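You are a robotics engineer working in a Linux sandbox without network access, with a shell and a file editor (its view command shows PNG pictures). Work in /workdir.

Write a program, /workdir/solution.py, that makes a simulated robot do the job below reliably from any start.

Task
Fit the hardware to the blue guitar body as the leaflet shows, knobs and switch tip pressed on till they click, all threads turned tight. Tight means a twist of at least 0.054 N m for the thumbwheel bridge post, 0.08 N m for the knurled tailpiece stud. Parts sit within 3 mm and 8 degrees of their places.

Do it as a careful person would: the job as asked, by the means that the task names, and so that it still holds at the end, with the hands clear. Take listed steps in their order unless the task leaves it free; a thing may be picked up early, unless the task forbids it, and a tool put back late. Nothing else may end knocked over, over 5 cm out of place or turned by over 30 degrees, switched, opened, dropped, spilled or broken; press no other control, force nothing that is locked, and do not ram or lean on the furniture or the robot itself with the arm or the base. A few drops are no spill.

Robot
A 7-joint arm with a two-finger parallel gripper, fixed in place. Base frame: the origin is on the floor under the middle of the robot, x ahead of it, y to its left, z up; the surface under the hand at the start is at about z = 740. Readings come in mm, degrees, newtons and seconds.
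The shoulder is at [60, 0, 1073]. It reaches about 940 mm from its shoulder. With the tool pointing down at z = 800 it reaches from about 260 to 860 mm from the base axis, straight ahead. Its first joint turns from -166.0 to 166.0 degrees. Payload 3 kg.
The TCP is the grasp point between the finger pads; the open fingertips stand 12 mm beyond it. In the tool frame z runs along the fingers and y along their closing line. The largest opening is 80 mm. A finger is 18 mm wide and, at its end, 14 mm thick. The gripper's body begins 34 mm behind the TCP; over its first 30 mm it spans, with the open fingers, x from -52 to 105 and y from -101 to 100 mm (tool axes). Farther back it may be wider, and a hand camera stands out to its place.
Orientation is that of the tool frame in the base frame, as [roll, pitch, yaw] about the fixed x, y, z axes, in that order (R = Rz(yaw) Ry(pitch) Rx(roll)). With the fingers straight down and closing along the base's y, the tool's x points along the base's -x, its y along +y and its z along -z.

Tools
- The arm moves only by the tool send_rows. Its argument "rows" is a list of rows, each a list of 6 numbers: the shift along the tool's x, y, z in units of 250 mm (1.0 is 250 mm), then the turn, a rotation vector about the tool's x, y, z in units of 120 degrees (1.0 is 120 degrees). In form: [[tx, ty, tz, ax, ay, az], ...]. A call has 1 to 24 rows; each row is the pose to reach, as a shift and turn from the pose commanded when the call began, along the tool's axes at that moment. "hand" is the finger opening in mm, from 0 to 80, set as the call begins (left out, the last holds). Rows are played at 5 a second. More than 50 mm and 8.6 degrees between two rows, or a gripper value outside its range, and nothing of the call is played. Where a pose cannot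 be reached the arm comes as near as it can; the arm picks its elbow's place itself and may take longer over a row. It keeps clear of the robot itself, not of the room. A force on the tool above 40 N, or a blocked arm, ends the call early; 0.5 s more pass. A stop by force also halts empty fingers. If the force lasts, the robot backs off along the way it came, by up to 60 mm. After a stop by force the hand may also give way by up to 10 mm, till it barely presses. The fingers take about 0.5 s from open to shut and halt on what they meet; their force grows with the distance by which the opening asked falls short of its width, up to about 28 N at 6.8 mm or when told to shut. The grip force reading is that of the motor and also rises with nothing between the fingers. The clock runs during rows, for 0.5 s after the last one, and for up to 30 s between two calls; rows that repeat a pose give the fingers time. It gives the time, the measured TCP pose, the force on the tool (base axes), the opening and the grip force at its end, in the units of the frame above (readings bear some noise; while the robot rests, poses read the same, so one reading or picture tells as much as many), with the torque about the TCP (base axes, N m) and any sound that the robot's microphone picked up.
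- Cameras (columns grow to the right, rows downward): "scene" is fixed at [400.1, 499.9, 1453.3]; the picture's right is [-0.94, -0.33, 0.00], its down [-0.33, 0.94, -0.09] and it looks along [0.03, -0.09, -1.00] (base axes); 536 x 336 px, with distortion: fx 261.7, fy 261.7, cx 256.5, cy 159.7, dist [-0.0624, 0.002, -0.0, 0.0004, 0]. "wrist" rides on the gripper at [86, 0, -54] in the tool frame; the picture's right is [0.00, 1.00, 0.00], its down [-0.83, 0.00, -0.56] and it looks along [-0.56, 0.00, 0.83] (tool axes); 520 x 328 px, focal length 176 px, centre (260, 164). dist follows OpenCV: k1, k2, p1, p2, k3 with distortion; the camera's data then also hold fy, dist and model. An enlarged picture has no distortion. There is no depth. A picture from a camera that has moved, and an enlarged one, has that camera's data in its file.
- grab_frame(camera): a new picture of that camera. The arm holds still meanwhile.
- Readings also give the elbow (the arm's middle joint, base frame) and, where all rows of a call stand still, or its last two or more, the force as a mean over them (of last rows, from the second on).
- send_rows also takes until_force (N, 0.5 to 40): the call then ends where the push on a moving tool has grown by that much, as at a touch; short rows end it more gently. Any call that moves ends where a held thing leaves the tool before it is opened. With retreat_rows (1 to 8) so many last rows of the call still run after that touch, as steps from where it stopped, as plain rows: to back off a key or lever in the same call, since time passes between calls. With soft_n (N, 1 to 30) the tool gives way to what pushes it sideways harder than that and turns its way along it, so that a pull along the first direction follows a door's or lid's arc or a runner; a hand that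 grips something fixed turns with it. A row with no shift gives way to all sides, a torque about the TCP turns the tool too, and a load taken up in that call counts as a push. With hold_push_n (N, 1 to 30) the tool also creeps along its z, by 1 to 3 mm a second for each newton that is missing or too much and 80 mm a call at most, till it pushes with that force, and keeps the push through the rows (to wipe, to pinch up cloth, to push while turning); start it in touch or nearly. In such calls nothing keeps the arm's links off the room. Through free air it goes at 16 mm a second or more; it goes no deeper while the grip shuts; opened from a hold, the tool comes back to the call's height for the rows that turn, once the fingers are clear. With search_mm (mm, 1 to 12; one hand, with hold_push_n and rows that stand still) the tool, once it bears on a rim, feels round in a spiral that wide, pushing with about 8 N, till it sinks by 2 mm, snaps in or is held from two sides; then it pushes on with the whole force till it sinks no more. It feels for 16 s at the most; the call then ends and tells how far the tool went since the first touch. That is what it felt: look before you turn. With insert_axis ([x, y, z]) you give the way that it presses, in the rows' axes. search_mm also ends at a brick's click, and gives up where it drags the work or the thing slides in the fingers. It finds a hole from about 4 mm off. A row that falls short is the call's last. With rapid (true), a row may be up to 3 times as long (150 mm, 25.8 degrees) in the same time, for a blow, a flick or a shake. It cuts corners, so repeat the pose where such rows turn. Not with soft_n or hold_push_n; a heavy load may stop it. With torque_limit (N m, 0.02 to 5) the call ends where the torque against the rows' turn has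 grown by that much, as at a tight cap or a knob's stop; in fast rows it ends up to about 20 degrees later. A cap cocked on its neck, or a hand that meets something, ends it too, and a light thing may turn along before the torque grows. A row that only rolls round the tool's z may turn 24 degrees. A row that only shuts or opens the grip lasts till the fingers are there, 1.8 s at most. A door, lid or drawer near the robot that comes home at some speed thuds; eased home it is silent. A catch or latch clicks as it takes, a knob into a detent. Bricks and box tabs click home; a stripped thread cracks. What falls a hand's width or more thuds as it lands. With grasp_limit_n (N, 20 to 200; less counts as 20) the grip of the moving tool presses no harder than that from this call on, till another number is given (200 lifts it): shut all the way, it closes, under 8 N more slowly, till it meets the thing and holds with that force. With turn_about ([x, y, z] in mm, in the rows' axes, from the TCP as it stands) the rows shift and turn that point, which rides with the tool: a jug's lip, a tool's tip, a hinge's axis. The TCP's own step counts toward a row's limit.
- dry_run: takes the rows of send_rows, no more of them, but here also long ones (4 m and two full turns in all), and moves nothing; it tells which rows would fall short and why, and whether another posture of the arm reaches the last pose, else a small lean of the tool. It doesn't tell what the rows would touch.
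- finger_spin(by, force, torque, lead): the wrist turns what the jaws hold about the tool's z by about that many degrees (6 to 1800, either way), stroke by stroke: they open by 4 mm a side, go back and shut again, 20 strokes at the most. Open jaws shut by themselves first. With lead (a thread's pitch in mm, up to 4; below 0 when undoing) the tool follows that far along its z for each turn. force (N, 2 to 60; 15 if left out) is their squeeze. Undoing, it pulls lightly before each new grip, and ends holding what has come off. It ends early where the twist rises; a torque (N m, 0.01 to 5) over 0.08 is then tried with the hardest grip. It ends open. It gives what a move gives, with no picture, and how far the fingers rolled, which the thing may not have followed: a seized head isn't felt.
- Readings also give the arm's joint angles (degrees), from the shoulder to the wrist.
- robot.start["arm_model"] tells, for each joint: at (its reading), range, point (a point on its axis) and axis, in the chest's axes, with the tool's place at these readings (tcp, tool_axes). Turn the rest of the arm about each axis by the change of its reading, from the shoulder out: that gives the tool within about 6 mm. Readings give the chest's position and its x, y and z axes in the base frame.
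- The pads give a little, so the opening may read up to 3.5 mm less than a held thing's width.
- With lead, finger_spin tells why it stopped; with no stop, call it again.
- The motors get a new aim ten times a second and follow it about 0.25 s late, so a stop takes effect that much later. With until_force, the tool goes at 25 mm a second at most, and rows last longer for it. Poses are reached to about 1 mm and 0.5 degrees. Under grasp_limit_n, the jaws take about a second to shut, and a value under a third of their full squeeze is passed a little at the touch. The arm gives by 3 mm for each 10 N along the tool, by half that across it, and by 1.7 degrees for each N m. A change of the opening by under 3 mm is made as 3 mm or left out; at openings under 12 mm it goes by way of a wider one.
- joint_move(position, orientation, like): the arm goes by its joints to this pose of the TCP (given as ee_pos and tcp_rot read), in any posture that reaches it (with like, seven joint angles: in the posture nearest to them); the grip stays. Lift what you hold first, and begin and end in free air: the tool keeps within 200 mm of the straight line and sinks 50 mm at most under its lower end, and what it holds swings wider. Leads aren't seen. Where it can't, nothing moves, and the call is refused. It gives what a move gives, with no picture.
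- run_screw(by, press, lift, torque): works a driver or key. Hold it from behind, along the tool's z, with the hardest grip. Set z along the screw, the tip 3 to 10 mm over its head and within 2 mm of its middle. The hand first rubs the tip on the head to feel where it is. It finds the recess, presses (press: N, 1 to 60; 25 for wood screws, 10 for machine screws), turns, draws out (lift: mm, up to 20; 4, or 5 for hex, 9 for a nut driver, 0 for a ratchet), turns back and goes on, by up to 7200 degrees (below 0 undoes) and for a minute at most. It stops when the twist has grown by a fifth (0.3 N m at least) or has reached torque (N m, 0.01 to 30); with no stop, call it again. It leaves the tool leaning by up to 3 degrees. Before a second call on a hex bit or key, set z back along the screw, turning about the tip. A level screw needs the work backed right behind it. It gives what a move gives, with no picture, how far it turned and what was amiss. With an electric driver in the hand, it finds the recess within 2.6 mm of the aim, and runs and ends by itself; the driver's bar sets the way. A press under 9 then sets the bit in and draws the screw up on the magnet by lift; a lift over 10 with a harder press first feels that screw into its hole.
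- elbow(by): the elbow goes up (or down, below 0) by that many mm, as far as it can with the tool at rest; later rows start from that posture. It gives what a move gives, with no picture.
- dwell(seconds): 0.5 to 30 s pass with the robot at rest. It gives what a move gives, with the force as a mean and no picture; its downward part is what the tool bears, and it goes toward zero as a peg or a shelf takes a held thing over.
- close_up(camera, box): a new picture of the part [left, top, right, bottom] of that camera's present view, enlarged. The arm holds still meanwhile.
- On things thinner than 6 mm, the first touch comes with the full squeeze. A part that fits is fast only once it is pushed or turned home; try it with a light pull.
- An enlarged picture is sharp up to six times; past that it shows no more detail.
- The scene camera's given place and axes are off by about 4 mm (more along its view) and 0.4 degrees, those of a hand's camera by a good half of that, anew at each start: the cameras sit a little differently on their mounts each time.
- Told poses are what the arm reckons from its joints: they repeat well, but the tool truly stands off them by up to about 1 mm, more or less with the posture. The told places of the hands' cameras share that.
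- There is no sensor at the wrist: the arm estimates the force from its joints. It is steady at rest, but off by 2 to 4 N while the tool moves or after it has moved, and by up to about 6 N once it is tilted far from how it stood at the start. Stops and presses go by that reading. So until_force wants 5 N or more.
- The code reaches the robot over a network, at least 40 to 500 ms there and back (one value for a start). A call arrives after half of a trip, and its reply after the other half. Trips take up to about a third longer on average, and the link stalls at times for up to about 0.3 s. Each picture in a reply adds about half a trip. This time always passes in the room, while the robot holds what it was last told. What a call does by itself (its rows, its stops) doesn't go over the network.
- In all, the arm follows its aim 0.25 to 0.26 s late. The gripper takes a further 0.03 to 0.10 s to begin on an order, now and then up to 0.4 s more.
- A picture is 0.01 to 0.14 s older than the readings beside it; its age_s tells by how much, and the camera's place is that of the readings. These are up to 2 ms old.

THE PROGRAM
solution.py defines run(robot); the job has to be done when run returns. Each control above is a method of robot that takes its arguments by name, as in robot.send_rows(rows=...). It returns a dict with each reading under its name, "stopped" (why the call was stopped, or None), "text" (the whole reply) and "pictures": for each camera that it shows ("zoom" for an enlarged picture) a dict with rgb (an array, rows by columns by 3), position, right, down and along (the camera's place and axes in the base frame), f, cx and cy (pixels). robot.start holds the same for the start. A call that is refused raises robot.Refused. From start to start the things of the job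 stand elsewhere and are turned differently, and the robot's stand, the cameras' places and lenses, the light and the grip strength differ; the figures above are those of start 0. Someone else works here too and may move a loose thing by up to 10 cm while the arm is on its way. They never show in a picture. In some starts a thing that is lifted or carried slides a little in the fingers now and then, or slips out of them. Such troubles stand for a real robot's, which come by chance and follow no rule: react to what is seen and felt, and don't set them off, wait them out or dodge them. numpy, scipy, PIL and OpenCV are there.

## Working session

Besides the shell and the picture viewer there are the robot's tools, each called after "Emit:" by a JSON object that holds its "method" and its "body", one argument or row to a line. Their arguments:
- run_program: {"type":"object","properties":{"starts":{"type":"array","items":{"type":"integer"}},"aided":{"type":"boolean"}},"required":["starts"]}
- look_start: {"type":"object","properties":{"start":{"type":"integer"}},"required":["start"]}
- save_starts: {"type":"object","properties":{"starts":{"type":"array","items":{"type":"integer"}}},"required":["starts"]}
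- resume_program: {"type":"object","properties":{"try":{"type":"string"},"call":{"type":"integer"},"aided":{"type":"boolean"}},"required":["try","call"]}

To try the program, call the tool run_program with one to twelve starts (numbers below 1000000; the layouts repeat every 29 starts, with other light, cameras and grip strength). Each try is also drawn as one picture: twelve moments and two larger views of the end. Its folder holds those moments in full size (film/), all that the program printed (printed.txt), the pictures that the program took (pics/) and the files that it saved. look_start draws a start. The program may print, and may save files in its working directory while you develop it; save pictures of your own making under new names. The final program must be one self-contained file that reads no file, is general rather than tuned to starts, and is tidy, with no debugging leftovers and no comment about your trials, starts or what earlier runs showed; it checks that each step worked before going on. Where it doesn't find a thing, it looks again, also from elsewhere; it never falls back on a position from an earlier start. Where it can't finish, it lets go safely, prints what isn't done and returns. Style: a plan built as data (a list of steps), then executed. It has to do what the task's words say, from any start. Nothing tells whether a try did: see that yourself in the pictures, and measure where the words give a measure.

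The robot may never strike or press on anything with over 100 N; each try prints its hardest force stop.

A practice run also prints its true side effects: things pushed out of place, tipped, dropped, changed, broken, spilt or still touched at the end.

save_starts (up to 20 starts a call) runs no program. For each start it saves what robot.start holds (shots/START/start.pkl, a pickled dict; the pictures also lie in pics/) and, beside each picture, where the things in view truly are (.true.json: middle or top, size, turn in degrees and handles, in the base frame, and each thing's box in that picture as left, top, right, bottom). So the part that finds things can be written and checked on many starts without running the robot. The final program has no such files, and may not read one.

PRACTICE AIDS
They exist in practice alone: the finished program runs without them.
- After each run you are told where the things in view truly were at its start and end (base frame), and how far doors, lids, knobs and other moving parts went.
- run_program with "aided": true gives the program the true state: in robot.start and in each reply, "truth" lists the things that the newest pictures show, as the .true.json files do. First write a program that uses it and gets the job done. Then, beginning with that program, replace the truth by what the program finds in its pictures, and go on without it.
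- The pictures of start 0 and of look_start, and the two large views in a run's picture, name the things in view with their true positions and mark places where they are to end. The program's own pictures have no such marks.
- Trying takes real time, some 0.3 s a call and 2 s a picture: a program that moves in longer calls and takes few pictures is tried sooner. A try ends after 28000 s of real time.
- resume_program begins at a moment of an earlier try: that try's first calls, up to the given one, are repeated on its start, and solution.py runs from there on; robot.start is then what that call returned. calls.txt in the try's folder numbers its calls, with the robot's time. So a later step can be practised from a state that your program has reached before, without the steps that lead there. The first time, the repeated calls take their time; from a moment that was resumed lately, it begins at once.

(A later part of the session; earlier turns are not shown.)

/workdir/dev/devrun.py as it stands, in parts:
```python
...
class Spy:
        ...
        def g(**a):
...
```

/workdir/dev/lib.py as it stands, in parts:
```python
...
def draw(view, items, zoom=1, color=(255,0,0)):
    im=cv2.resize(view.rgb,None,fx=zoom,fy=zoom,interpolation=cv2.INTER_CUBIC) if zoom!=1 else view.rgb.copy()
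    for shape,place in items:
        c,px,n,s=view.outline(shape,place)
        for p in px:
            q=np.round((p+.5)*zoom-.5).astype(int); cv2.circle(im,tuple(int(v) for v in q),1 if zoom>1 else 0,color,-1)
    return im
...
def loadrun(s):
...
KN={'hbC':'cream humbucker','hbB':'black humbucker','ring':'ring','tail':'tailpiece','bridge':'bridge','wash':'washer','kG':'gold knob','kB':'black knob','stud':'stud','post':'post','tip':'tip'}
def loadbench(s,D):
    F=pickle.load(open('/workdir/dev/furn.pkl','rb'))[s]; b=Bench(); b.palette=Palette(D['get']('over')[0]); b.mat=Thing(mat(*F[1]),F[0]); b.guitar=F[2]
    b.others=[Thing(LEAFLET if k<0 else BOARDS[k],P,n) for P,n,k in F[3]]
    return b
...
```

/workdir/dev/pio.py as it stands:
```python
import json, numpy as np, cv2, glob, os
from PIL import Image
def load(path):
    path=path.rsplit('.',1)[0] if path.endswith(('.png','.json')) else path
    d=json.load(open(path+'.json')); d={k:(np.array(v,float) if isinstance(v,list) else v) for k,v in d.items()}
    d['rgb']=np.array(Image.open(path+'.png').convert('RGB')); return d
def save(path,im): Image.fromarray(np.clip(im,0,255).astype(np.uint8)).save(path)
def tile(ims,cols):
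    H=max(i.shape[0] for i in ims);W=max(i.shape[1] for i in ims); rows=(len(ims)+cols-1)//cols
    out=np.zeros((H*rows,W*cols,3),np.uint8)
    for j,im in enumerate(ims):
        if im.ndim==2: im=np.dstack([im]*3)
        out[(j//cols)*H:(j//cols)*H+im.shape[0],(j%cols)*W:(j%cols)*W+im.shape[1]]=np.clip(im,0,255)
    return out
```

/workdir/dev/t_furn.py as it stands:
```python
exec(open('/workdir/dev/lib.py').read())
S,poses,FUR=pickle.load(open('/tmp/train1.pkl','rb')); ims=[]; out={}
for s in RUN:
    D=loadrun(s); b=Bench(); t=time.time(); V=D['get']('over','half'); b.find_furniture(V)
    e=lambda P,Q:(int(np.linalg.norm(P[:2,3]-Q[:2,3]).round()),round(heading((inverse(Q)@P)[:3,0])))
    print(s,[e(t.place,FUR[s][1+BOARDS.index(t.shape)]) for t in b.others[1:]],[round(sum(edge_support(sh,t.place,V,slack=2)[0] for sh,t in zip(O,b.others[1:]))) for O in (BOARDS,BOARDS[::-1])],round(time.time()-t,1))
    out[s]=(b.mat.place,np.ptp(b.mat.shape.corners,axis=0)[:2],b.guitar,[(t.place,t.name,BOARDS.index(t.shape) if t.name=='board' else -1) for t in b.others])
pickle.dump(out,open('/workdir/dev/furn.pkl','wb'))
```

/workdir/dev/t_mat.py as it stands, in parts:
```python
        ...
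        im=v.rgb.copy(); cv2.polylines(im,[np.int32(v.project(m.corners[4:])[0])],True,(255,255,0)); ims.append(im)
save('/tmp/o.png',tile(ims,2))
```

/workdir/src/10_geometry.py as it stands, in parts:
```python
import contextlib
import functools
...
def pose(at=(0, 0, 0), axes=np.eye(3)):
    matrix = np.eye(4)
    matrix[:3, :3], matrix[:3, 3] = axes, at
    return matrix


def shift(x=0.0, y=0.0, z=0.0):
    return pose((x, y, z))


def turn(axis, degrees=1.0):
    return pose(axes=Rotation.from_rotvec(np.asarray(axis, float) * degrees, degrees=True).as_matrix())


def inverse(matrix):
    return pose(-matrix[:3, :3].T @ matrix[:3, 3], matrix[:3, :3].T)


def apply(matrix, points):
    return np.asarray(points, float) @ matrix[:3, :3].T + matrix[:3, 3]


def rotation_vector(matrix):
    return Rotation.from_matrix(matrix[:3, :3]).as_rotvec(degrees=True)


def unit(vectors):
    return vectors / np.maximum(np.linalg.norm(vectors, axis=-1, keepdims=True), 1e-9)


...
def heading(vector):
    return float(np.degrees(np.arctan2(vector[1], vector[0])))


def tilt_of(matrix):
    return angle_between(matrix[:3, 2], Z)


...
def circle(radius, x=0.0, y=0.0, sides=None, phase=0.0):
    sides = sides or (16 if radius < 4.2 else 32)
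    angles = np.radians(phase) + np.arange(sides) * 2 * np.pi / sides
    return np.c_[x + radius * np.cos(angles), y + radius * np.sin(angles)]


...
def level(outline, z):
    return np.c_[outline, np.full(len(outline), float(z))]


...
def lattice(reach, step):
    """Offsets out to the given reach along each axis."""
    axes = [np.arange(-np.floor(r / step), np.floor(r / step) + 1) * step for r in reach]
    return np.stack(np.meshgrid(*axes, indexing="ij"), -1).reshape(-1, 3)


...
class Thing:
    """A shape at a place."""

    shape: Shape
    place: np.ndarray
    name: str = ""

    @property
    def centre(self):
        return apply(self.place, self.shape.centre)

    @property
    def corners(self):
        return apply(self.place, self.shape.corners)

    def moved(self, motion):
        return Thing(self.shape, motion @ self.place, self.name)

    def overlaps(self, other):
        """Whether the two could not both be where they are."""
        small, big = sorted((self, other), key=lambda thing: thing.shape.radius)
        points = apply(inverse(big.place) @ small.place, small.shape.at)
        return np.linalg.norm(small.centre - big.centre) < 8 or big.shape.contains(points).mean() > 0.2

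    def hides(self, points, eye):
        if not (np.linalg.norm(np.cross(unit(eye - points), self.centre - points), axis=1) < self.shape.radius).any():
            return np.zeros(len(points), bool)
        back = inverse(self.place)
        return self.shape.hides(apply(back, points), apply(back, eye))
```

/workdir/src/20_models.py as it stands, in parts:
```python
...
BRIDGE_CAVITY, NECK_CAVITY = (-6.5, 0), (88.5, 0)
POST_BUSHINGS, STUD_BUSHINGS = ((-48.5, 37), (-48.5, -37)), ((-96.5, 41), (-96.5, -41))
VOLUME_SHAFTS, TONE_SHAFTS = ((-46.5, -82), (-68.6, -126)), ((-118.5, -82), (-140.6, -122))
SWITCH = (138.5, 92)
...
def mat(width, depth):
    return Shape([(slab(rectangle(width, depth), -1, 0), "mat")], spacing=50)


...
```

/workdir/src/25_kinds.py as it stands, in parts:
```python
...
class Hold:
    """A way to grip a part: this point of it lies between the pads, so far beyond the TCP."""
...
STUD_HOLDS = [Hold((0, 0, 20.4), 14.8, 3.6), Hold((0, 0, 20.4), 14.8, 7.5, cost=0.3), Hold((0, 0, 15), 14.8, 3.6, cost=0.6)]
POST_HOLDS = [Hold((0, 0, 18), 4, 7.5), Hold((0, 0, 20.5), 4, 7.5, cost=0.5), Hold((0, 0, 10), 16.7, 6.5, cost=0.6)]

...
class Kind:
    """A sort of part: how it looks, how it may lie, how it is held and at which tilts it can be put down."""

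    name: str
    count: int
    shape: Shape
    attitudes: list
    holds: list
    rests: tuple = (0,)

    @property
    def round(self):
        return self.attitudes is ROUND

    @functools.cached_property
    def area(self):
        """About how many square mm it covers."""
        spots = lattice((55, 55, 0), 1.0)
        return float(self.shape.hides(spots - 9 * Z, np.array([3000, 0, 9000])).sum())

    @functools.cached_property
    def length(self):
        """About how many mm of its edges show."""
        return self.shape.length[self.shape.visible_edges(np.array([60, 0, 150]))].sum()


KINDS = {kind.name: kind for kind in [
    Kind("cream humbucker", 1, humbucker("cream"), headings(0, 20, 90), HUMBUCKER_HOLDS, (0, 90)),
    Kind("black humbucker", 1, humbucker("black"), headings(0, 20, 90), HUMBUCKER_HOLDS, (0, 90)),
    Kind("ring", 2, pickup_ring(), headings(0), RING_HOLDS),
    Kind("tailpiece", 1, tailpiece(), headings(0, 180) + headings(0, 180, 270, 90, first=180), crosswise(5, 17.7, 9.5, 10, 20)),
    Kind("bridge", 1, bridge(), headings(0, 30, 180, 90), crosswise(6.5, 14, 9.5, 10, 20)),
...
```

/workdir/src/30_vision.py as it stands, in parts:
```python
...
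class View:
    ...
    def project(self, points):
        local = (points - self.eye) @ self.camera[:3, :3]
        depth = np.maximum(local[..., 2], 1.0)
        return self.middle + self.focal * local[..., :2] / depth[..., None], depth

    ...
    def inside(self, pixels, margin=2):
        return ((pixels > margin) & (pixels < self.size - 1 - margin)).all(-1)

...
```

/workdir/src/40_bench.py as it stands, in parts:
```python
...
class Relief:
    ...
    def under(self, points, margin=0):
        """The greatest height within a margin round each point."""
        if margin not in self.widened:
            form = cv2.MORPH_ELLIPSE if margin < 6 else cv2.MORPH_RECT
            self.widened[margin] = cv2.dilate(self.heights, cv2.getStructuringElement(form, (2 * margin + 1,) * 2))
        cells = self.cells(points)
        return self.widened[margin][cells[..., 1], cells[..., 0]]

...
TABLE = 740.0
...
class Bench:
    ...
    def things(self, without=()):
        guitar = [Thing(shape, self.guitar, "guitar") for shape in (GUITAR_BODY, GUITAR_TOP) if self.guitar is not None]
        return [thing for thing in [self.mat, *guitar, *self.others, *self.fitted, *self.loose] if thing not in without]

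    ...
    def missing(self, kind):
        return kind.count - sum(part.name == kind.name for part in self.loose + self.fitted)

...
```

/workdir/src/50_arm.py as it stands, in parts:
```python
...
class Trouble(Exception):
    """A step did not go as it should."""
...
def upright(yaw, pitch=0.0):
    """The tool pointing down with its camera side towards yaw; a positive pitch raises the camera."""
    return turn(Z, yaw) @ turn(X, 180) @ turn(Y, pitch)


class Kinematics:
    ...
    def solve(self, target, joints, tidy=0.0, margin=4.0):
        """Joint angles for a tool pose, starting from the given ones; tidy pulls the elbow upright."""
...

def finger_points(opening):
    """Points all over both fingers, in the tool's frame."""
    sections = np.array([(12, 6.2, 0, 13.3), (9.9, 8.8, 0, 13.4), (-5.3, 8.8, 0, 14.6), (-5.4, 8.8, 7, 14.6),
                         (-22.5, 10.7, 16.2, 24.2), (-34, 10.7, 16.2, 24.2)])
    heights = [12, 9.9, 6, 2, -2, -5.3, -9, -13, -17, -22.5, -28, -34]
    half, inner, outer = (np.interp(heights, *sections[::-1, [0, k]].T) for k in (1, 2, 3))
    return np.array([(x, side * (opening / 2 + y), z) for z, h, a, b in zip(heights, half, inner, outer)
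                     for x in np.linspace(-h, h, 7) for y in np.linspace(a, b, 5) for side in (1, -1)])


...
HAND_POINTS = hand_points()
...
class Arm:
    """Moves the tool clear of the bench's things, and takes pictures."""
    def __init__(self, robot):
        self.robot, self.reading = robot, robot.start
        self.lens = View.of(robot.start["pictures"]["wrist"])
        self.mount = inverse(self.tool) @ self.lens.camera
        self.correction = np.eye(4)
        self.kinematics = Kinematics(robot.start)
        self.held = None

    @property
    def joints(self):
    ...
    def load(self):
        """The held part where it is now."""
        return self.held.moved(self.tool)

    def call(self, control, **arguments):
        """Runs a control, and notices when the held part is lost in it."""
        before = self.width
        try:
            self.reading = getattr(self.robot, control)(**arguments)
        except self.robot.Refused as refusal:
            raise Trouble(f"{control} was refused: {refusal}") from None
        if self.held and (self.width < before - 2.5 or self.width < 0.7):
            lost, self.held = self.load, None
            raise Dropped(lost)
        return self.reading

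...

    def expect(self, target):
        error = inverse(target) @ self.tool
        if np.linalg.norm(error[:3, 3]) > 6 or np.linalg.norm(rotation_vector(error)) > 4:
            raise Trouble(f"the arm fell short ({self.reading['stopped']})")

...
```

```bash
cd /workdir && cut -c1-260 runs/012_start4/printed.txt | head -60; echo; cut -c1-200 runs/011_start4/printed.txt | grep -v "truth\|spin\|again" | head -90
```

```text
fingers [-1.47 -0.82 -0.78] [-1.66 -0.88 -0.59]
B [457.7  390.09 782.73]
post at [157.8 597.5 747.7] tilt 0.2 [174. 223.]
#24 shut t24 p[-357.   -76.9   -9.9] F[-0.5  0.6 -1.4] w3.1 g30.3 
 held [-0.2 -0.6 25.1] -> [-0.2  0.2 25.2] [ 0.2 -0.1 -0. ] [50. 69.]
 body [-0.83  0.43 -0.4 ] [-0.   -0.    0.14] [ 94. 121.]
[  42.9   30.2    6.2  116.5   -5.7   33.6 -186.2]
#34 down t38 p[-47.8  36.9  22. ] F[-1.8 -1.3 -0.7] w3.1 g29.9 stopped in row 8: the force on the tool changed by
#35 push t40 p[-47.9  37.   22. ] F[-3.7 -3.5  5.6] w3.1 g29.5 
0 42.5 [ 92.  44. -44. 113.  47.  43.  60.] [-47.4  36.7  21.5] [-3.5, 0.1, 4.5] -0.12  (792.0, -14.0, 0)
1 51.6 [ 93.  45. -45. 113.  47.  43.  61.] [-47.4  36.9  20.5] [-1.8, 0.5, 1.5] -0.17  (792.0, -74.0, 0)
2 60.5 [ 93.  45. -45. 113.  46.  43.  61.] [-47.5  36.8  20.6] [-0.1, 0.8, 2.4] -0.32  (792.0, -164.0, 0)
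3 69.4 [ 93.  45. -45. 113.  47.  43.  60.] [-47.4  36.7  20.1] [-0.8, 1.4, -2.0] -0.12  (791.0, -48.0, 0)
4 79.2 [ 92.  45. -44. 113.  47.  43.  60.] [-48.   36.7  19.8] [-0.1, 0.5, -1.3] -0.33  (791.0, 36.0, 0)
5 88.8 [ 93.  45. -45. 113.  47.  43.  60.] [-47.7  37.   20.4] [-2.2, -0.7, 0.5] -0.27  (790.0, 123.0, 0)
6 97.7 [ 93.  45. -45. 112.  47.  44.  60.] [-47.5  36.7  20. ] [2.5, -2.7, -0.7] -0.21  (789.0, -149.0, 0)
7 106.6 [ 93.  45. -45. 113.  48.  43.  60.] [-46.4  36.9  20.7] [-3.6, -0.2, 0.8] -0.12  (789.0, 90.0, 0)
8 115.4 [ 93.  45. -45. 113.  48.  44.  60.] [-47.3  36.9  20.9] [0.7, -3.7, 1.5] -0.19  (789.0, 90.0, 0)
9 124.3 [ 93.  45. -46. 113.  48.  44.  59.] [-46.9  36.9  21.1] [-2.3, -1.2, 2.0] -0.07  (789.0, 90.0, 0)
10 133.2 [ 94.  46. -46. 113.  48.  44.  60.] [-47.2  36.9  21.1] [-1.5, -2.4, 1.6] -0.17  (789.0, 90.0, 0)
#93 wheel t145 p[-48.4  37.8  13.8] F[-1.4  0.7 -0.9] w21.7 g0.1 
free [0.03 0.04 0.05 0.04] None stopped in row 2: the torque grew by the amount asked; the commanded pose is now the measured one
lim 0.03 w 15.4 rolled 1.1 [-0.18 -0.18] [-0.27 -0.26 -0.26 -0.26] stopped in row 2: the torque grew by the amount asked; the commanded pose is now the measu
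   (789.0, 89.0, 0)
lim 0.03 w 15.4 rolled 1.2 [-0.11 -0.1 ] [-0.25 -0.26 -0.26 -0.25] stopped in row 2: the torque grew by the amount asked; the commanded pose is now the measu
   (789.0, 88.0, 0)
lim 0.05 w 15.4 rolled 13.5 [-0.08 -0.09] [-0.25 -0.24 -0.24 -0.24] stopped in row 6: the torque grew by the amount asked; the commanded pose is now the measu
   (789.0, 74.0, 0)
lim 0.05 w 15.4 rolled 0.7 [-0.14 -0.14] [-0.2 -0.2 -0.2 -0.2] stopped in row 2: the torque grew by the amount asked; the commanded pose is now the measu
   (789.0, 73.0, 0)
lim 0.08 w 15.4 rolled 3.2 [-0.16 -0.15] [-0.16 -0.16 -0.16 -0.16] stopped in row 3: the torque grew by the amount asked; the commanded pose is now the measu
   (789.0, 73.0, 0)
   [151 finger_spin] fingers rolled: 2.0 | strokes: 2 | stopped: the twist at the wrist rose to the torque asked for
spin 0.06 219.4 2.8 (789.0, 75.0, 0)
   [153 finger_spin] fingers rolled: 2.0 | strokes: 2 | stopped: the twist at the wrist rose to the torque asked for
spin 0.08 231.8 2.5 (789.0, 75.0, 0)
   [155 finger_spin] fingers rolled: 2.0 | strokes: 2 | stopped: the twist at the wrist rose to the torque asked for
spin 0.1 244.4 7.4 (789.0, 73.0, 0)
   [157 finger_spin] fingers rolled: 2.0 | strokes: 2 | stopped: the twist at the wrist rose to the torque asked for
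spin 0.13 257.0 9.4 (789.0, 74.0, 0)
   [159 finger_spin] fingers rolled: 2.0 | strokes: 2 | stopped: the twist at the wrist rose to the torque asked for
spin 0.17 269.9 11.3 (789.0, 74.0, 0)
   [161 finger_spin] fingers rolled: 20.0 | strokes: 1
spin 0.25 275.6 19.7 (789.0, 72.0, 0)
....................................................................................................................................................................................................................................................................

   [2 dwell] mean force: [0.74, 0.99, -1.42]
   [3 send_rows] mean force: [0.71, 1.0, -1.43]
   [5 send_rows] mean force: [0.65, 0.97, -1.45]
fingers [-1.47 -0.82 -0.77] [-1.69 -0.88 -0.57]
   [7 send_rows] mean force: [0.65, 0.99, -1.47]
   [8 dwell] mean force: [0.67, 0.96, -1.43]
   [11 dwell] mean force: [-0.99, 0.65, -0.53]
B [457.58 390.02 782.76]
   [13 send_rows] mean force: [-1.01, 0.65, -0.49]
   [15 dwell] mean force: [-0.16, 0.55, -2.31]
   [17 send_rows] out of reach, approached as far as the arm can: row 2 (row 2: the arm is stretched; short by 10.0 mm and 0.0 degrees)
   [18 dwell] mean force: [-1.79, 0.9, -0.7]
stud at [233.6 725.5 747.2] tilt 0.5 [189. 255.]
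   [21 send_rows] mean force: [0.29, 0.83, -1.38]
   [24 send_rows] mean force: [-0.66, -0.63, -1.37]
#24 shut t25 p[-397.6   66.1  -10.5] F[-0.7 -0.6 -1.3] w13.6 g30.3 
   [26 dwell] mean force: [-0.27, 0.94, -0.71]
 held [ 0.1  0.1 24.8] -> [-0.5  0.2 24.7] [0.1 0.3 0. ] [105. 133.]
   [30 dwell] mean force: [0.53, 1.14, -0.53]
 body [ 0.22  0.12 -0.01] [-0.   -0.    0.03] [ 73. 104.]
#33 down t34 p[-97.2  40.2  24. ] F[-3.4  0.7 -0.1] w13.6 g29.6 stopped in row 5: the force on the tool changed by
   [34 send_rows] mean force: [-5.84, 0.16, 5.59]
#34 push t36 p[-97.2  40.2  24. ] F[-5.9  0.2  6. ] w13.6 g29.9 
   [41 send_rows] mean force: [-0.42, -1.1, -2.73]
#41 open t190 p[-96.7  40.3  17. ] F[-0.2 -1.1 -2.7] w29.7 g0.0 
   [43 send_rows] mean force: [-0.94, -0.46, -0.24]
   [44 dwell] mean force: [-0.96, -0.43, -0.26]
   [47 send_rows] mean force: [-1.72, -0.94, -1.68]
   [49 dwell] mean force: [-0.3, 0.47, -1.82]
   [52 dwell] mean force: [-1.36, -0.38, -0.93]
stud at [160.2 459.  738.9] tilt 0.9 [179. 242.]
   [55 send_rows] mean force: [-0.68, -0.29, -1.98]
   [58 send_rows] mean force: [-1.77, 0.17, 0.76]
#58 shut t208 p[-253.7 -169.9  -20. ] F[-1.8  0.2  0.6] w14.0 g29.6 
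   [60 dwell] mean force: [-0.18, 0.23, -1.49]
 held [-0.2  0.  23.6] -> [-0.8  0.2 23.4] [ 0.3  0.6 -0. ] [113. 147.]
   [64 dwell] mean force: [0.88, 1.69, -1.23]
 body [ 0.28 -0.61 -0.03] [-0.   -0.    0.05] [ 82. 112.]
#67 down t217 p[-97.2 -42.   22.5] F[-0.5  0.   0.2] w14.0 g30.5 stopped in row 5: the force on the tool changed by
   [68 send_rows] mean force: [-3.37, -3.32, 5.83]
#68 push t219 p[-97.1 -41.9  22.5] F[-3.3 -3.5  5.7] w14.0 g30.2 
   [75 send_rows] mean force: [-0.29, 0.07, -0.78]
#75 open t366 p[-96.2 -42.   19.2] F[-0.4  0.2 -0.7] w29.7 g0.0 
   [77 send_rows] mean force: [-0.59, 1.01, -0.38]
   [78 dwell] mean force: [-0.62, 1.0, -0.38]
   [81 send_rows] mean force: [-1.31, 0.46, -2.56]
   [83 dwell] mean force: [0.19, 0.55, -0.42]
   [86 dwell] mean force: [-0.76, -0.25, -1.77]
post at [157.7 597.3 747.9] tilt 0.2 [175. 224.]
   [89 send_rows] mean force: [-0.63, -0.68, -1.66]
   [92 send_rows] mean force: [-0.83, -0.34, -1.59]
#92 shut t384 p[-357.   -75.8   -9. ] F[-1.  -0.2 -1. ] w3.1 g30.2 
   [94 dwell] mean force: [-1.77, -1.17, -1.37]
 held [ 0.1  0.2 25.8] -> [ 0.2 -0.  25.9] [ 0.2 -0.  -0. ] [52. 75.]
   [98 dwell] mean force: [-1.45, 0.55, -0.27]
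 body [-0.72  0.11 -0.06] [-0.   -0.    0.19] [ 91. 121.]
#101 down t393 p[-48.4  36.9  24.5] F[-2.7  0.5 -0.7] w3.1 g30.3 stopped in row 9: the force on the tool changed by
   [102 send_rows] mean force: [-5.48, -2.27, 4.8]
#102 push t395 p[-48.4  36.6  22.1] F[-5.7 -2.5  4.6] w3.1 g30.1 
   [109 send_rows] mean force: [-2.19, 0.52, 0.07]
#109 open t545 p[-48.6  36.1  21.7] F[-2.2  0.6  0. ] w30.1 g0.0 
   [111 send_rows] mean force: [-1.37, -0.17, -2.09]
   [112 dwell] mean force: [-1.33, -0.18, -2.08]
   [115 send_rows] mean force: [0.01, -0.21, -1.41]
   [117 dwell] mean force: [-0.02, 0.68, -0.25]
   [120 dwell] mean force: [-1.37, -0.4, -1.27]
post at [121.1 529.8 747.2] tilt 0.4 [175. 222.]
   [123 send_rows] mean force: [-1.91, 0.72, -1.39]
   [126 send_rows] mean force: [-1.96, -0.74, 1.22]
#126 shut t563 p[-333.  -148.3   -9.7] F[-2.  -1.5  2.4] w3.1 g29.9 
   [128 dwell] mean force: [-0.8, 0.78, -0.52]
 held [-0.  -0.4 25.7] -> [-0.2 -0.1 25.5] [0.1 0.3 0. ] [45. 69.]
   [132 dwell] mean force: [-1.19, -0.77, -0.73]
 body [ 0.35 -0.31 -0.27] [-0.    0.    0.06] [115. 150.]
#135 down t573 p[-48.6 -37.   23.2] F[-2.2 -0.5 -0.7] w3.1 g30.0 stopped in row 7: the force on the tool changed by
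   [136 send_rows] mean force: [-4.56, -3.46, 6.07]
#136 push t575 p[-48.6 -37.   23.2] F[-3.4 -2.8  5.9] w3.1 g30.4 
   [143 send_rows] mean force: [-0.38, 0.67, 0.23]
#143 open t731 p[-48.5 -38.   24.1] F[-0.5  0.8  0.3] w30.4 g0.0 
   [145 send_rows] mean force: [-1.22, -0.02, -1.52]
   [146 dwell] mean force: [-1.21, 0.0, -1.52]
   [149 send_rows] mean force: [-2.7, 0.82, -1.65]
   [151 dwell] mean force: [-1.48, 1.86, -0.92]
   [154 dwell] mean force: [-1.63, -0.43, -0.89]
bridge at [272.6 606.4 752.2] tilt 7.7 [ 845. 1378.]
   [157 send_rows] mean force: [-1.68, 1.08, -2.37]
   [160 send_rows] mean force: [-0.56, -1.73, -0.58]
#160 shut t750 p[-284.1   13.1  -14.4] F[-0.6 -1.9 -0.6] w12.9 g30.1 
   [162 dwell] mean force: [-0.93, 0.18, -2.62]
 held [-0.3  0.2 15.9] -> [-1.   0.1 15.9] [-0.1 -0.1  0.2] [338. 560.]
```

```bash
cd /workdir && python - <<'E'
import re
def sub(f,a,b,n=1):
    s=open(f).read(); assert s.count(a)>=1,(f,a); open(f,'w').write(s.replace(a,b) if n==0 else s.replace(a,b,n))
sub('src/25_kinds.py','''POST_HOLDS = [Hold((0, 0, 18), 4, 7.5), Hold((0, 0, 20.5), 4, 7.5, cost=0.5), Hold((0, 0, 10), 16.7, 6.5, cost=0.6)]''',
'''POST_HOLDS = [Hold((0, 0, 18), 4, 7.5), Hold((0, 0, 20.5), 4, 7.5, cost=0.5), Hold((0, 0, 20.5), 4, 9, cost=0.9),
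              Hold((0, 0, 10), 16.7, 6.5, cost=1.5)]''')
sub('src/25_kinds.py','''    @functools.cached_property
    def area(self):''','''    @property
    def yaws(self):
        """The ways round in which it fits."""
        return range(0, 360, 15) if self.round else (0,) if self.name == "tailpiece" else (0, 180)

    @functools.cached_property
    def area(self):''')
sub('src/50_arm.py','''def finger_points(opening):
    """Points all over both fingers, in the tool's frame."""
    sections = np.array([(12, 6.2, 0, 13.3), (9.9, 8.8, 0, 13.4), (-5.3, 8.8, 0, 14.6), (-5.4, 8.8, 7, 14.6),
                         (-22.5, 10.7, 16.2, 24.2), (-34, 10.7, 16.2, 24.2)])
    heights = [12, 9.9, 6, 2, -2, -5.3, -9, -13, -17, -22.5, -28, -34]
    half, inner, outer = (np.interp(heights, *sections[::-1, [0, k]].T) for k in (1, 2, 3))
    return np.array([(x, side * (opening / 2 + y), z) for z, h, a, b in zip(heights, half, inner, outer)
                     for x in np.linspace(-h, h, 7) for y in np.linspace(a, b, 5) for side in (1, -1)])
''','''def finger_section(z):
    """A finger's half width, and how far its inner and outer side lie behind its pad."""
    heights = (-34, -22.5, -5.4, -5.3, 9.9, 12)
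    return [np.interp(z, heights, values) for values in
            ((10.7, 10.7, 8.8, 8.8, 8.8, 6.2), (16.2, 16.2, 7, 0, 0, 0), (24.2, 24.2, 14.6, 14.6, 13.4, 13.3))]


@functools.lru_cache(maxsize=None)
def finger_points(opening):
    """Points all over both fingers, in the tool's frame."""
    heights = [12, 9.9, 6, 2, -2, -5.3, -9, -13, -17, -22.5, -28, -34]
    return np.array([(x, side * (opening / 2 + y), z) for z, half, inner, outer in zip(heights, *finger_section(heights))
                     for x in np.linspace(-half, half, 7) for y in np.linspace(inner, outer, 5) for side in (1, -1)])


def in_fingers_way(points, opening, closed):
    """Whether any of the points (tool frame) lies at the palm, or where the fingers pass as they close."""
    (x, y, _), z = np.abs(points).T, points[:, 2]
    half, inner, outer = finger_section(z)
    return ((z < -30) | (z < 12.7) & (x < half + 0.7) & (y > closed / 2 + inner + 0.6) & (y < opening / 2 + outer + 1)).any()
''')
sub('src/50_arm.py','''        self.held = None

    @property''','''        self.held, self.clicked = None, False

    @property''')
sub('src/50_arm.py','''        if self.held and (self.width''','''        self.clicked |= any(sound in str(self.reading.get("heard")) for sound in ("snap", "click"))
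        if self.held and (self.width''')
sub('src/50_arm.py','''    def expect(self, target):''','''    def roll(self, degrees, opening, sink=0.0):
        """Sets the fingers, then rolls the tool about its own axis, and at last moves it along that axis."""
        angles = np.linspace(0, degrees, int(abs(degrees) / (23 if abs(degrees) > 90 else 8)) + 2)
        rows = [[0.0, 0.0, 0.0, 0.0, 0.0, float(angle / 120)] for angle in angles]
        rows += [[0.0, 0.0, float(sink / 250), *rows[-1][3:]]] if sink else []
        if self.call("send_rows", rows=rows, hand=float(opening))["stopped"]:
            raise Trouble(f"the wrist was stopped ({self.reading['stopped']})")

    def expect(self, target):''')
sub('src/10_geometry.py','''    return np.asarray(points, float) @ matrix[:3, :3].T + matrix[:3, 3]
''','''    return np.asarray(points, float) @ matrix[:3, :3].T + matrix[:3, 3]


def apply_each(matrices, points):
    return points @ matrices[:, :3, :3].transpose(0, 2, 1) + matrices[:, None, :3, 3]
''')
E
cat > src/70_grasp.py <<'E'


# ---------------------------------------------------------------------------
# Choosing a grip, and a place to let go.
# ---------------------------------------------------------------------------

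# From roomy to cramped: the play between each finger and the part, the margin to other things, and the cost.
ROOMINESS = ((7, 6, 0), (7, 4, 0.4), (4.5, 4, 0.9), (4.5, 2, 1.6), (2.5, 2, 2.6), (2.5, 1, 3.8))
APPROACH = 45
PAD_REACH = np.array([6.5, np.inf, 10.8])


def release_opening(width):
    return min(max(width + 6, 12), 80)


def gripped(hold, spin, pitch, roll=0.0):
    """The tool's pose in the frame of a part that it holds."""
    return shift(*hold.at) @ upright(spin, pitch) @ turn(X, roll) @ shift(z=-hold.depth)


@dataclass(eq=False)
class Station:
    """Where a held part is to be let go, with the arm's posture there."""

    place: np.ndarray
    joints: np.ndarray
    cost: float


@dataclass(eq=False)
class Grasp:
    """Where the fingers close on a part, and where they put it down if this grip does not suit its seat."""

    tool: np.ndarray
    held: Thing
    width: float
    opening: float
    away: np.ndarray
    grounded: bool
    cost: float
    joints: np.ndarray = None
    parking: Station = None


class Planner:
    """Plans round everything on the bench but the given things. With whim, it also tries second-best ways."""

    def __init__(self, arm, bench, without=(), whim=0.0):
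        self.arm, self.bench, self.relief = arm, bench, bench.relief(without)
        self.whim, self.chance = whim, np.random.default_rng(int(arm.reading["t"]))

    def candidates(self, kind, place, to_seat):
        """Grips on a part with what they are for (a tilt to put it down at, or None for its seat), cheapest first."""
        found = []
        for hold in kind.holds:
            angles = np.array(list(itertools.product(hold.spins, np.arange(-180, 180, 7.5), (0, 10, -10, 20, -20))))
            spin, pitch, roll = angles.T
            axes = place[:3, :3] @ Rotation.from_euler("xyz", np.c_[180 + roll, -pitch, spin], degrees=True).as_matrix()
            lean, side = np.degrees(np.arccos(np.clip(-axes[:, 2, 2], -1, 1))), np.degrees(np.abs(np.arcsin(axes[:, 2, 1])))
            cost = hold.cost + np.abs(roll) / 8 + lean / 45 + side / 15 + self.whim * self.chance.random(len(angles))
            purposes = [(None, 0.06 * np.abs(pitch) + 0.5 * (pitch != 0), (-16 < pitch) & (pitch < 53) & to_seat)]
            for tilt in {sign * rest for rest in kind.rests for sign in (1, -1)} - {-180}:
                over = (pitch - tilt + 180) % 360 - 180
                effort = 4 + abs(tilt) / 18 + np.abs(over) / 90 + np.maximum(over - 45, -over - 30).clip(0) / 12
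                purposes.append((tilt, effort, (-46 < over) & (over < 76) & ((spin % 180 == 0) | kind.round | (tilt == 0))))
            for tilt, effort, allowed in purposes:
                found += [(cost[k] + effort[k], hold, tuple(angles[k]), tilt)
                          for k in np.flatnonzero(allowed & (lean < 76) & (side < 35))]
        return sorted(found, key=lambda candidate: candidate[0])

    def grasp(self, part, seats=()):
        """The best grip on a part, or None. Without seats, the part is only to be put out of the way."""
        kind, place = KINDS[part.name], part.place
        if kind.round:
            place = pose(place[:3, 3]) @ turn(Z, heading(place[:3, 2])) @ turn(Y, tilt_of(place))
        ground = self.relief.gap(apply(place, kind.shape.at))
        ground = ground if abs(ground) < 2.5 else 0.0

        @functools.lru_cache(maxsize=None)
        def closing(hold, angles):
            return self.closing(Thing(kind.shape, place, kind.name), hold, *angles, ground)

        @functools.lru_cache(maxsize=None)
        def ending(hold, spin, pitch, lift, tilt):
            held = Thing(kind.shape, inverse(gripped(hold, spin, pitch) @ shift(lift[0], 0, lift[1])), kind.name)
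            if tilt is None:
                return self.seating(held, hold.width, seats)
            return self.parking(held, hold.width, tilt, part.centre, on_guitar=bool(len(seats)))

        best, lowest = None, np.inf
        for cost, hold, angles, tilt in self.candidates(kind, place, bool(len(seats))):
            if cost > lowest:
                break
            grasp = closing(hold, angles)
            if grasp is None or cost + grasp.cost > lowest:
                continue
            if grasp.joints is None:
                grasp.joints = self.posture(grasp.tool, grasp.away)
            if grasp.joints is False:
                continue
            lift = tuple(np.round((0, hold.depth) - apply(grasp.held.place, hold.at)[::2]))
            station = ending(hold, 0 if kind.round else angles[0], angles[1], lift, tilt)
            total = cost + grasp.cost + self.effort(grasp.joints) + (station.cost if station else np.inf)
            if total < lowest:
                best, lowest = dataclasses.replace(grasp, cost=total, parking=None if tilt is None else station), total
        return best

    def closing(self, part, hold, spin, pitch, roll, ground):
        """The grasp for one way of gripping a part, drawn back as far as its surroundings ask, or None."""
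        tool = part.place @ gripped(hold, spin, pitch, roll)
        up = unit(tool[2, :3] * (1, 0, 1))
        away = tool[:3, :3] @ up
        path = np.array([pose(distance * away) @ tool for distance in (0, 8, 20, APPROACH)])
        contact = hold.depth * Z
        most = min((PAD_REACH + np.sign(up) * contact)[::2] / np.maximum(np.abs(up[::2]), 1e-6))
        hand = (self.relief.gap(apply_each(path, HAND_POINTS), 5).min() - ground) / away[2]
        if hand + most < 3:
            return None
        options = []
        for play, margin, cost in ROOMINESS:
            opening = min(max(hold.width + 2 * play, 12), 80)
            gap = min(self.relief.gap(apply_each(path, finger_points(opening)), margin).min(),
                      self.relief.gap(apply(tool, finger_points(hold.width))))
            need = max((1.2 + ground - gap) / away[2], 3 - hand, 0)
            lift = min(need, most)
            cost += 0.3 * need + 2 * (need - lift) + max(12 - hand - lift, 0) / 6
            if need < most + 2.2:
                options.append((cost, opening, lift, need - lift))
        for cost, opening, lift, short in sorted(options):
            held = Thing(part.shape, inverse(gripped(hold, spin, pitch) @ pose(lift * up)), part.name)
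            points = apply(inverse(tool) @ part.place, part.shape.at) - lift * up
            if not in_fingers_way(apply(held.place, part.shape.at), opening, hold.width) and not any(
                    in_fingers_way(points - distance * up, opening, opening - 2) for distance in (0, 5, 10, 20)):
                return Grasp(pose(lift * away) @ tool, held, hold.width, opening, away, short > 0.8, cost)
        return None

    def posture(self, tool, away=Z):
        """A posture for a tool pose from which the arm can also draw back, or False."""
        joints = self.arm.posture(tool, self.relief)
        usable = joints is not None and self.arm.kinematics.solve(pose(APPROACH * away) @ tool, joints) is not None
        return joints if usable else False

    def effort(self, joints):
        kinematics = self.arm.kinematics
        room = np.minimum(joints - kinematics.low, kinematics.high - joints).min()
        return abs(joints[6] - self.arm.joints[6]) / 600 + max(15 - room, 0) / 20

    def stations(self, held, width, places, costs, margin, slack):
        """Those of the places, the cheap ones first, at which the hand has room to let go of a part."""
        order = np.argsort(costs + self.whim * self.chance.random(len(costs)))
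        for chunk in np.array_split(order, len(order) // 300 + 1):
            tools = places[chunk] @ inverse(held.place)
            hand = self.relief.gap(apply_each(tools, HAND_POINTS), 5)
            chunk, tools, hand = (values[hand > 4 - slack] for values in (chunk, tools, hand))
            tips = self.relief.gap(apply_each(tools, finger_points(release_opening(width))), margin)
            short = np.maximum(0.5 - tips, 4 - hand).clip(0)
            totals = costs[chunk] + short / 2 + (12 - hand).clip(0) / 6
            for k in np.argsort(totals)[:40]:
                joints = short[k] <= slack and self.posture(tools[k])
                if joints is not False and joints is not np.False_:
                    yield Station(places[chunk[k]], joints, totals[k])

    def seating(self, held, width, seats, wrist=None):
        """The best way round for a held part on its seat, or None; wrist is a wish for the last joint's angle."""
        stations = self.stations(held, width, np.array(seats), np.zeros(len(seats)), 1, 2.5)
        if wrist is None:
            return next(stations, None)
        return min(stations, key=lambda station: station.cost + abs(station.joints[6] - wrist) / 150, default=None)

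    @functools.lru_cache(maxsize=8)
    def spots(self, radius):
        """Free, level spots for a part: on the mat and on the bare top of the guitar, and how crowded each is."""
        bench, relief = self.bench, self.relief
        half = bench.mat.shape.corners.max(0)
        spots = apply(bench.mat.place, lattice((half[0] - 45, half[1] - 45, 0), 10.0))
        spots[:, 2] = relief.under(spots)
        x, y, z = apply(inverse(bench.guitar), spots).T
        bare = (np.abs(z) < 0.5) & ((np.abs(y) > 55 + radius) | (x < -115 - radius))
        rim = relief.under(spots[:, None] + level(circle(radius + 3, sides=12), 0)).min(1)
        free = np.maximum(relief.under(spots, radius + 8) - spots[:, 2], spots[:, 2] - rim) < 0.5
        spots = spots[free & (bare | (spots[:, 2] < TABLE + 10))]
        return spots, (relief.under(spots, radius + 35) - spots[:, 2]).clip(0, 15) / 15

    def parking(self, held, width, tilt, near, on_guitar=True):
        """A place to put a held part down at a tilt, from which it can be taken up in a better grip, or None."""
        shape = held.shape
        lying = turn(Y, tilt) @ turn(Z, -heading(held.place[1, :3]) - 90) @ pose(-shape.centre)
        lying = shift(z=-apply(lying, shape.corners)[:, 2].min()) @ lying
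        spots, crowding = self.spots(int(shape.radius))
        raised = spots[:, 2] > TABLE + 20
        costs = (crowding + np.linalg.norm(spots - near, axis=1) / 600
                 + (np.abs(np.linalg.norm(spots[:, :2], axis=1) - 580) - 120).clip(0) / 100)
        chosen = [*np.flatnonzero(~raised)[np.argsort(costs[~raised])[:600:4]], *np.flatnonzero(raised & on_guitar)]
        attitudes = np.array([turn(Z, yaw) @ lying for yaw in range(0, 360, 15)])
        places = np.array([pose(spot) for spot in spots[chosen]])[:, None] @ attitudes
        for station in self.stations(held, width, places.reshape(-1, 4, 4), costs[chosen].repeat(len(attitudes)), 4, 2):
            axis = station.place[:3, 2] if tilt % 180 else apply(station.place @ inverse(held.place), [X, 0 * X])[0] - apply(
                station.place @ inverse(held.place), 0 * X)
            again = pose(apply(station.place, shape.centre)) @ upright(heading(axis), -30 if tilt else 0) @ shift(z=-6)
            if self.relief.gap(apply(again, HAND_POINTS), 8) > 4 and self.posture(again) is not False:
                return station
        return None
E
sed -i 's/^import contextlib$/import contextlib\nimport dataclasses/; /^import heapq$/d' src/10_geometry.py
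cat > dev/t_grasp.py <<'E'
exec(open('/workdir/dev/lib.py').read())
cv2.setNumThreads(1)
def note(*a): pass
class Fake:
    def __init__(s,start): s.start=start
STEPS=[("black humbucker",BRIDGE_CAVITY,-18,-18),("cream humbucker",NECK_CAVITY,-18,-18),("ring",BRIDGE_CAVITY,0,0),("ring",NECK_CAVITY,0,0),*[("stud",a,-1.5,-8.7) for a in STUD_BUSHINGS],*[("post",a,-3,-7) for a in POST_BUSHINGS],("bridge",(-48.5,0),5,5),("tailpiece",(-95.5,0),0,1.6),*[("gold knob",a,1.5,1.5) for a in VOLUME_SHAFTS],*[("black knob",a,1.5,1.5) for a in TONE_SHAFTS],("washer",SWITCH,0,0),("tip",SWITCH,9.5,9.5)]
for s in map(int,sys.argv[1:]):
    D=loadrun(s); b=loadbench(s,D); arm=Arm(Fake(pickle.load(open(f'/workdir/shots/{s}/start.pkl','rb'))))
    R,_=pickle.load(open(f'/tmp/loc{s}.pkl','rb'))
    b.loose=[Thing(KINDS[KN[t['name']]].shape,g[0],KN[t['name']]) for t,g in R if g]
    b.loose+=[Thing(KINDS[n].shape,P,n) for n,P in pickle.load(open(f'/tmp/loose{s}.pkl','rb')) if b.missing(KINDS[n])>0 and n=='tip']
    print('start',s,len(b.loose)); T0=time.time()
    for name,at,h,home in STEPS:
        ps=[p for p in b.loose if p.name==name]
        if not ps: print('  none',name); continue
        p=min(ps,key=lambda p:tilt_of(p.place)); seats=[b.guitar@shift(*at,h)@turn(Z,y) for y in KINDS[name].yaws]; out=''; odd=False
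        for k in range(5):
            t=time.time(); g=Planner(arm,b,[p]).grasp(p,seats); t=time.time()-t
            out+=' |T%.0f r%.0f '%(tilt_of(p.place),np.linalg.norm(p.centre[:2]))
            if g is None: out+='NONE %.1fs'%t; odd=True; break
            pit=np.degrees(np.arcsin(g.tool[2,0])); sd=np.degrees(np.arcsin(g.tool[2,1])); phi=np.degrees(np.arctan2(g.held.place[0,2],-g.held.place[2,2]))
            out+='c%.1f w%.0f/%.0f p%.0f s%.0f phi%.0f%s %.1fs'%(g.cost,g.width,g.opening,pit,sd,phi,' G' if g.grounded else '',t); odd|=g.cost>2 or t>3
            if g.parking is None: break
            p.place=g.parking.place; out+=' ->z%.0f'%(p.corners[:,2].min()-740)
        if odd: print('  %-8s'%name[:8],out)
        b.loose.remove(p); p.place=b.guitar@shift(*at,home); b.fitted.append(p)
    print('  total %.0f s'%(time.time()-T0))
E
export OMP_NUM_THREADS=1; python dev/t_furn.py > /dev/null; timeout 500 python dev/t_grasp.py 0 2
```

```text
start 0 16
  post      |T50 r623 c3.9 w4/18 p-12 s0 phi38 0.4s
  bridge    |T0 r755 c9.8 w14/19 p-8 s-10 phi-7 0.6s
  tip       |T0 r586 c5.1 w10/19 p-0 s10 phi0 0.8s
  total 5 s
start 2 16
  stud      |T180 r560 c15.6 w15/29 p-7 s-0 phi172 7.0s ->z44 |T180 r554 c13.8 w15/29 p68 s-0 phi-112 8.5s ->z44 |T90 r554 c7.8 w15/29 p-30 s0 phi60 0.6s ->z44 |T0 r554 c0.0 w15/29 p0 s0 phi0 0.4s
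  black kn  |T29 r715 c2.1 w25/39 p21 s0 phi-7 0.2s
  black kn  |T85 r474 c9.5 w25/39 p5 s0 phi90 1.7s ->z9 |T90 r498 c7.9 w25/39 p45 s-0 phi-45 1.5s ->z44 |T0 r554 c0.0 w25/39 p0 s0 phi0 0.3s
  total 23 s/workdir/src/70_grasp.py:60: RuntimeWarning: invalid value encountered in arcsin
  lean, side = np.degrees(np.arccos(np.clip(-axes[:, 2, 2], -1, 1))), np.degrees(np.abs(np.arcsin(axes[:, 2, 1])))
```

```bash
cd /workdir && export OMP_NUM_THREADS=1 && python - <<'E'
f='src/70_grasp.py'; s=open(f).read()
s=s.replace('''            lean, side = np.degrees(np.arccos(np.clip(-axes[:, 2, 2], -1, 1))), np.degrees(np.abs(np.arcsin(axes[:, 2, 1])))
''','''            side, down = np.degrees(np.arcsin(np.clip(-axes[:, 2, 1:], -1, 1))).T
            side, lean = np.abs(side), 90 - down
''')
open(f,'w').write(s)
E
(timeout 570 python dev/t_grasp.py 1 3 5 6 8 9 > /tmp/a.txt 2>&1 & timeout 570 python dev/t_grasp.py 10 13 15 16 18 19 > /tmp/b.txt 2>&1; wait); cat /tmp/a.txt /tmp/b.txt | cut -c1-260
```

```text
start 1 16
  ring      |T12 r576 c6.1 w49/63 p0 s2 phi0 G 1.2s
  post      |T120 r808 c13.1 w17/31 p-0 s-0 phi-120 0.8s ->z45 |T120 r683 c10.3 w17/31 p37 s-0 phi-82 7.0s ->z45 |T49 r683 c2.7 w4/18 p34 s-0 phi-15 0.3s
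  tip       |T0 r664 c5.0 w10/24 p30 s0 phi30 1.0s
  total 14 s
start 3 16
  bridge    |T23 r655 c2.8 w14/28 p8 s12 phi0 0.2s
  tailpiec  |T165 r704 NONE 0.0s
  total 4 s
start 5 16
  post      |T120 r602 c12.4 w17/31 p-0 s-0 phi-120 1.4s ->z44 |T120 r657 c10.4 w17/31 p37 s-0 phi-82 0.5s ->z44 |T49 r657 c2.3 w4/18 p47 s11 phi0 0.3s
  gold kno  |T85 r501 c9.7 w25/39 p-10 s0 phi75 0.9s ->z44 |T0 r657 c0.0 w25/39 p0 s0 phi0 0.4s
  total 6 s
start 6 16
  total 3 s
start 8 16
  ring      |T8 r895 c3.4 w49/63 p-7 s3 phi-15 0.5s
  gold kno  |T84 r704 c10.1 w25/39 p2 s-0 phi-82 0.8s ->z44 |T90 r639 c7.4 w25/39 p45 s-0 phi-45 1.2s ->z44 |T0 r617 c0.0 w25/39 p0 s0 phi0 0.3s
  tip       |T0 r816 c8.7 w10/24 p0 s-10 phi0 G 0.8s
  total 6 s
start 9 16
  gold kno  |T27 r469 c3.8 w25/34 p23 s13 phi0 0.3s
  black kn  |T85 r426 c9.2 w25/39 p38 s7 phi-45 1.4s ->z44 |T0 r503 c0.0 w25/39 p0 s0 phi0 0.4s
  total 5 s
start 10 16
  bridge    |T34 r611 NONE 0.2s
  tip       |T0 r705 c5.6 w10/24 p15 s10 phi15 0.9s
  total 4 s
start 13 16
  stud      |T180 r453 c16.5 w15/29 p23 s0 phi-158 5.0s ->z44 |T180 r460 c13.8 w15/29 p68 s-0 phi-112 7.6s ->z44 |T90 r460 c6.2 w15/29 p-37 s0 phi53 0.3s
  post      |T120 r742 c15.2 w17/22 p0 s-0 phi-120 15.6s ->z44 |T120 r618 c10.4 w17/31 p-30 s-0 phi90 4.0s ->z44 |T49 r608 c1.3 w4/18 p49 s-0 phi0 0.2s
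  bridge    |T0 r586 c4.8 w14/23 p0 s10 phi0 0.4s
  black kn  |T37 r660 c2.7 w25/39 p22 s0 phi-15 0.2s
  total 36 s
start 15 16
  stud      |T180 r442 c15.5 w15/29 p-0 s0 phi-180 7.7s ->z44 |T180 r600 c14.1 w15/29 p68 s-0 phi-112 10.1s ->z44 |T90 r600 c6.9 w15/29 p60 s-0 phi-30 0.5s ->z44 |T0 r600 c0.0 w15/29 p0 s0 phi0 0.4s
  tailpiec  |T0 r639 c6.2 w18/27 p8 s10 phi7 0.6s
  tip       |T90 r633 c12.7 w10/19 p-22 s0 phi68 0.6s ->z44 |T0 r494 c0.0 w10/24 p0 s0 phi0 0.3s
  total 23 s
start 16 16
  stud      |T91 r661 c8.0 w15/29 p-23 s-0 phi68 0.5s ->z45 |T0 r572 c0.0 w15/29 p0 s0 phi0 0.3s
  post      |T49 r704 c5.7 w4/18 p-4 s0 phi45 0.4s
  total 4 s
start 18 16
  ring      |T10 r876 c4.1 w49/63 p-11 s9 phi-15 0.8s
  post      |T90 r688 c9.8 w17/31 p23 s-0 phi-68 4.9s ->z9 |T49 r616 c1.2 w4/18 p49 s-0 phi0 0.2s
  black kn  |T32 r641 c2.7 w25/39 p27 s-6 phi0 0.2s
  total 9 s
start 19 16
  post      |T49 r700 c5.7 w4/18 p3 s0 phi53 0.4s
  post      |T120 r564 c13.3 w17/31 p23 s-0 phi142 3.9s ->z45 |T120 r552 c10.4 w17/31 p45 s-0 phi-75 12.4s ->z45 |T49 r552 c2.4 w4/18 p47 s11 phi0 0.2s
  total 20 s
```

```bash
cd /workdir && export OMP_NUM_THREADS=1 && cat > /tmp/a.py <<'E'
exec(open('/workdir/dev/t_grasp.py').read().split('for s in map')[0])
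ims=[]
for s,name,k in((0,'bridge',0),(0,'tip',0),(1,'ring',1),(10,'bridge',0),(8,'tip',0),(15,'tailpiece',0)):
    D=loadrun(s); b=loadbench(s,D)
    R,_=pickle.load(open(f'/tmp/loc{s}.pkl','rb'))
    b.loose=[Thing(KINDS[KN[t['name']]].shape,g[0],KN[t['name']]) for t,g in R if g]
    b.loose+=[Thing(KINDS[n].shape,P,n) for n,P in pickle.load(open(f'/tmp/loose{s}.pkl','rb')) if b.missing(KINDS[n])>0 and n=='tip']
    p=sorted([p for p in b.loose if p.name==name],key=lambda p:tilt_of(p.place))[k]
    V=[v for v in D['get']('tile1','tile-1') if v.inside(v.project(p.centre)[0])]; v=min(V,key=lambda v:np.linalg.norm(v.project(p.centre)[0]-v.size/2))
    im=draw(v,[(t.shape,t.place) for t in b.things()[1:]],zoom=2); c=v.project(p.centre)[0]*2
    im=cv2.getRectSubPix(im,(480,400),tuple(map(float,c))); cv2.putText(im,f'{s} {name}',(5,20),0,.7,(255,255,0),2); ims.append(im)
save('/tmp/o.png',tile(ims,3))
E
python /tmp/a.py
```

```text
(no output)
```

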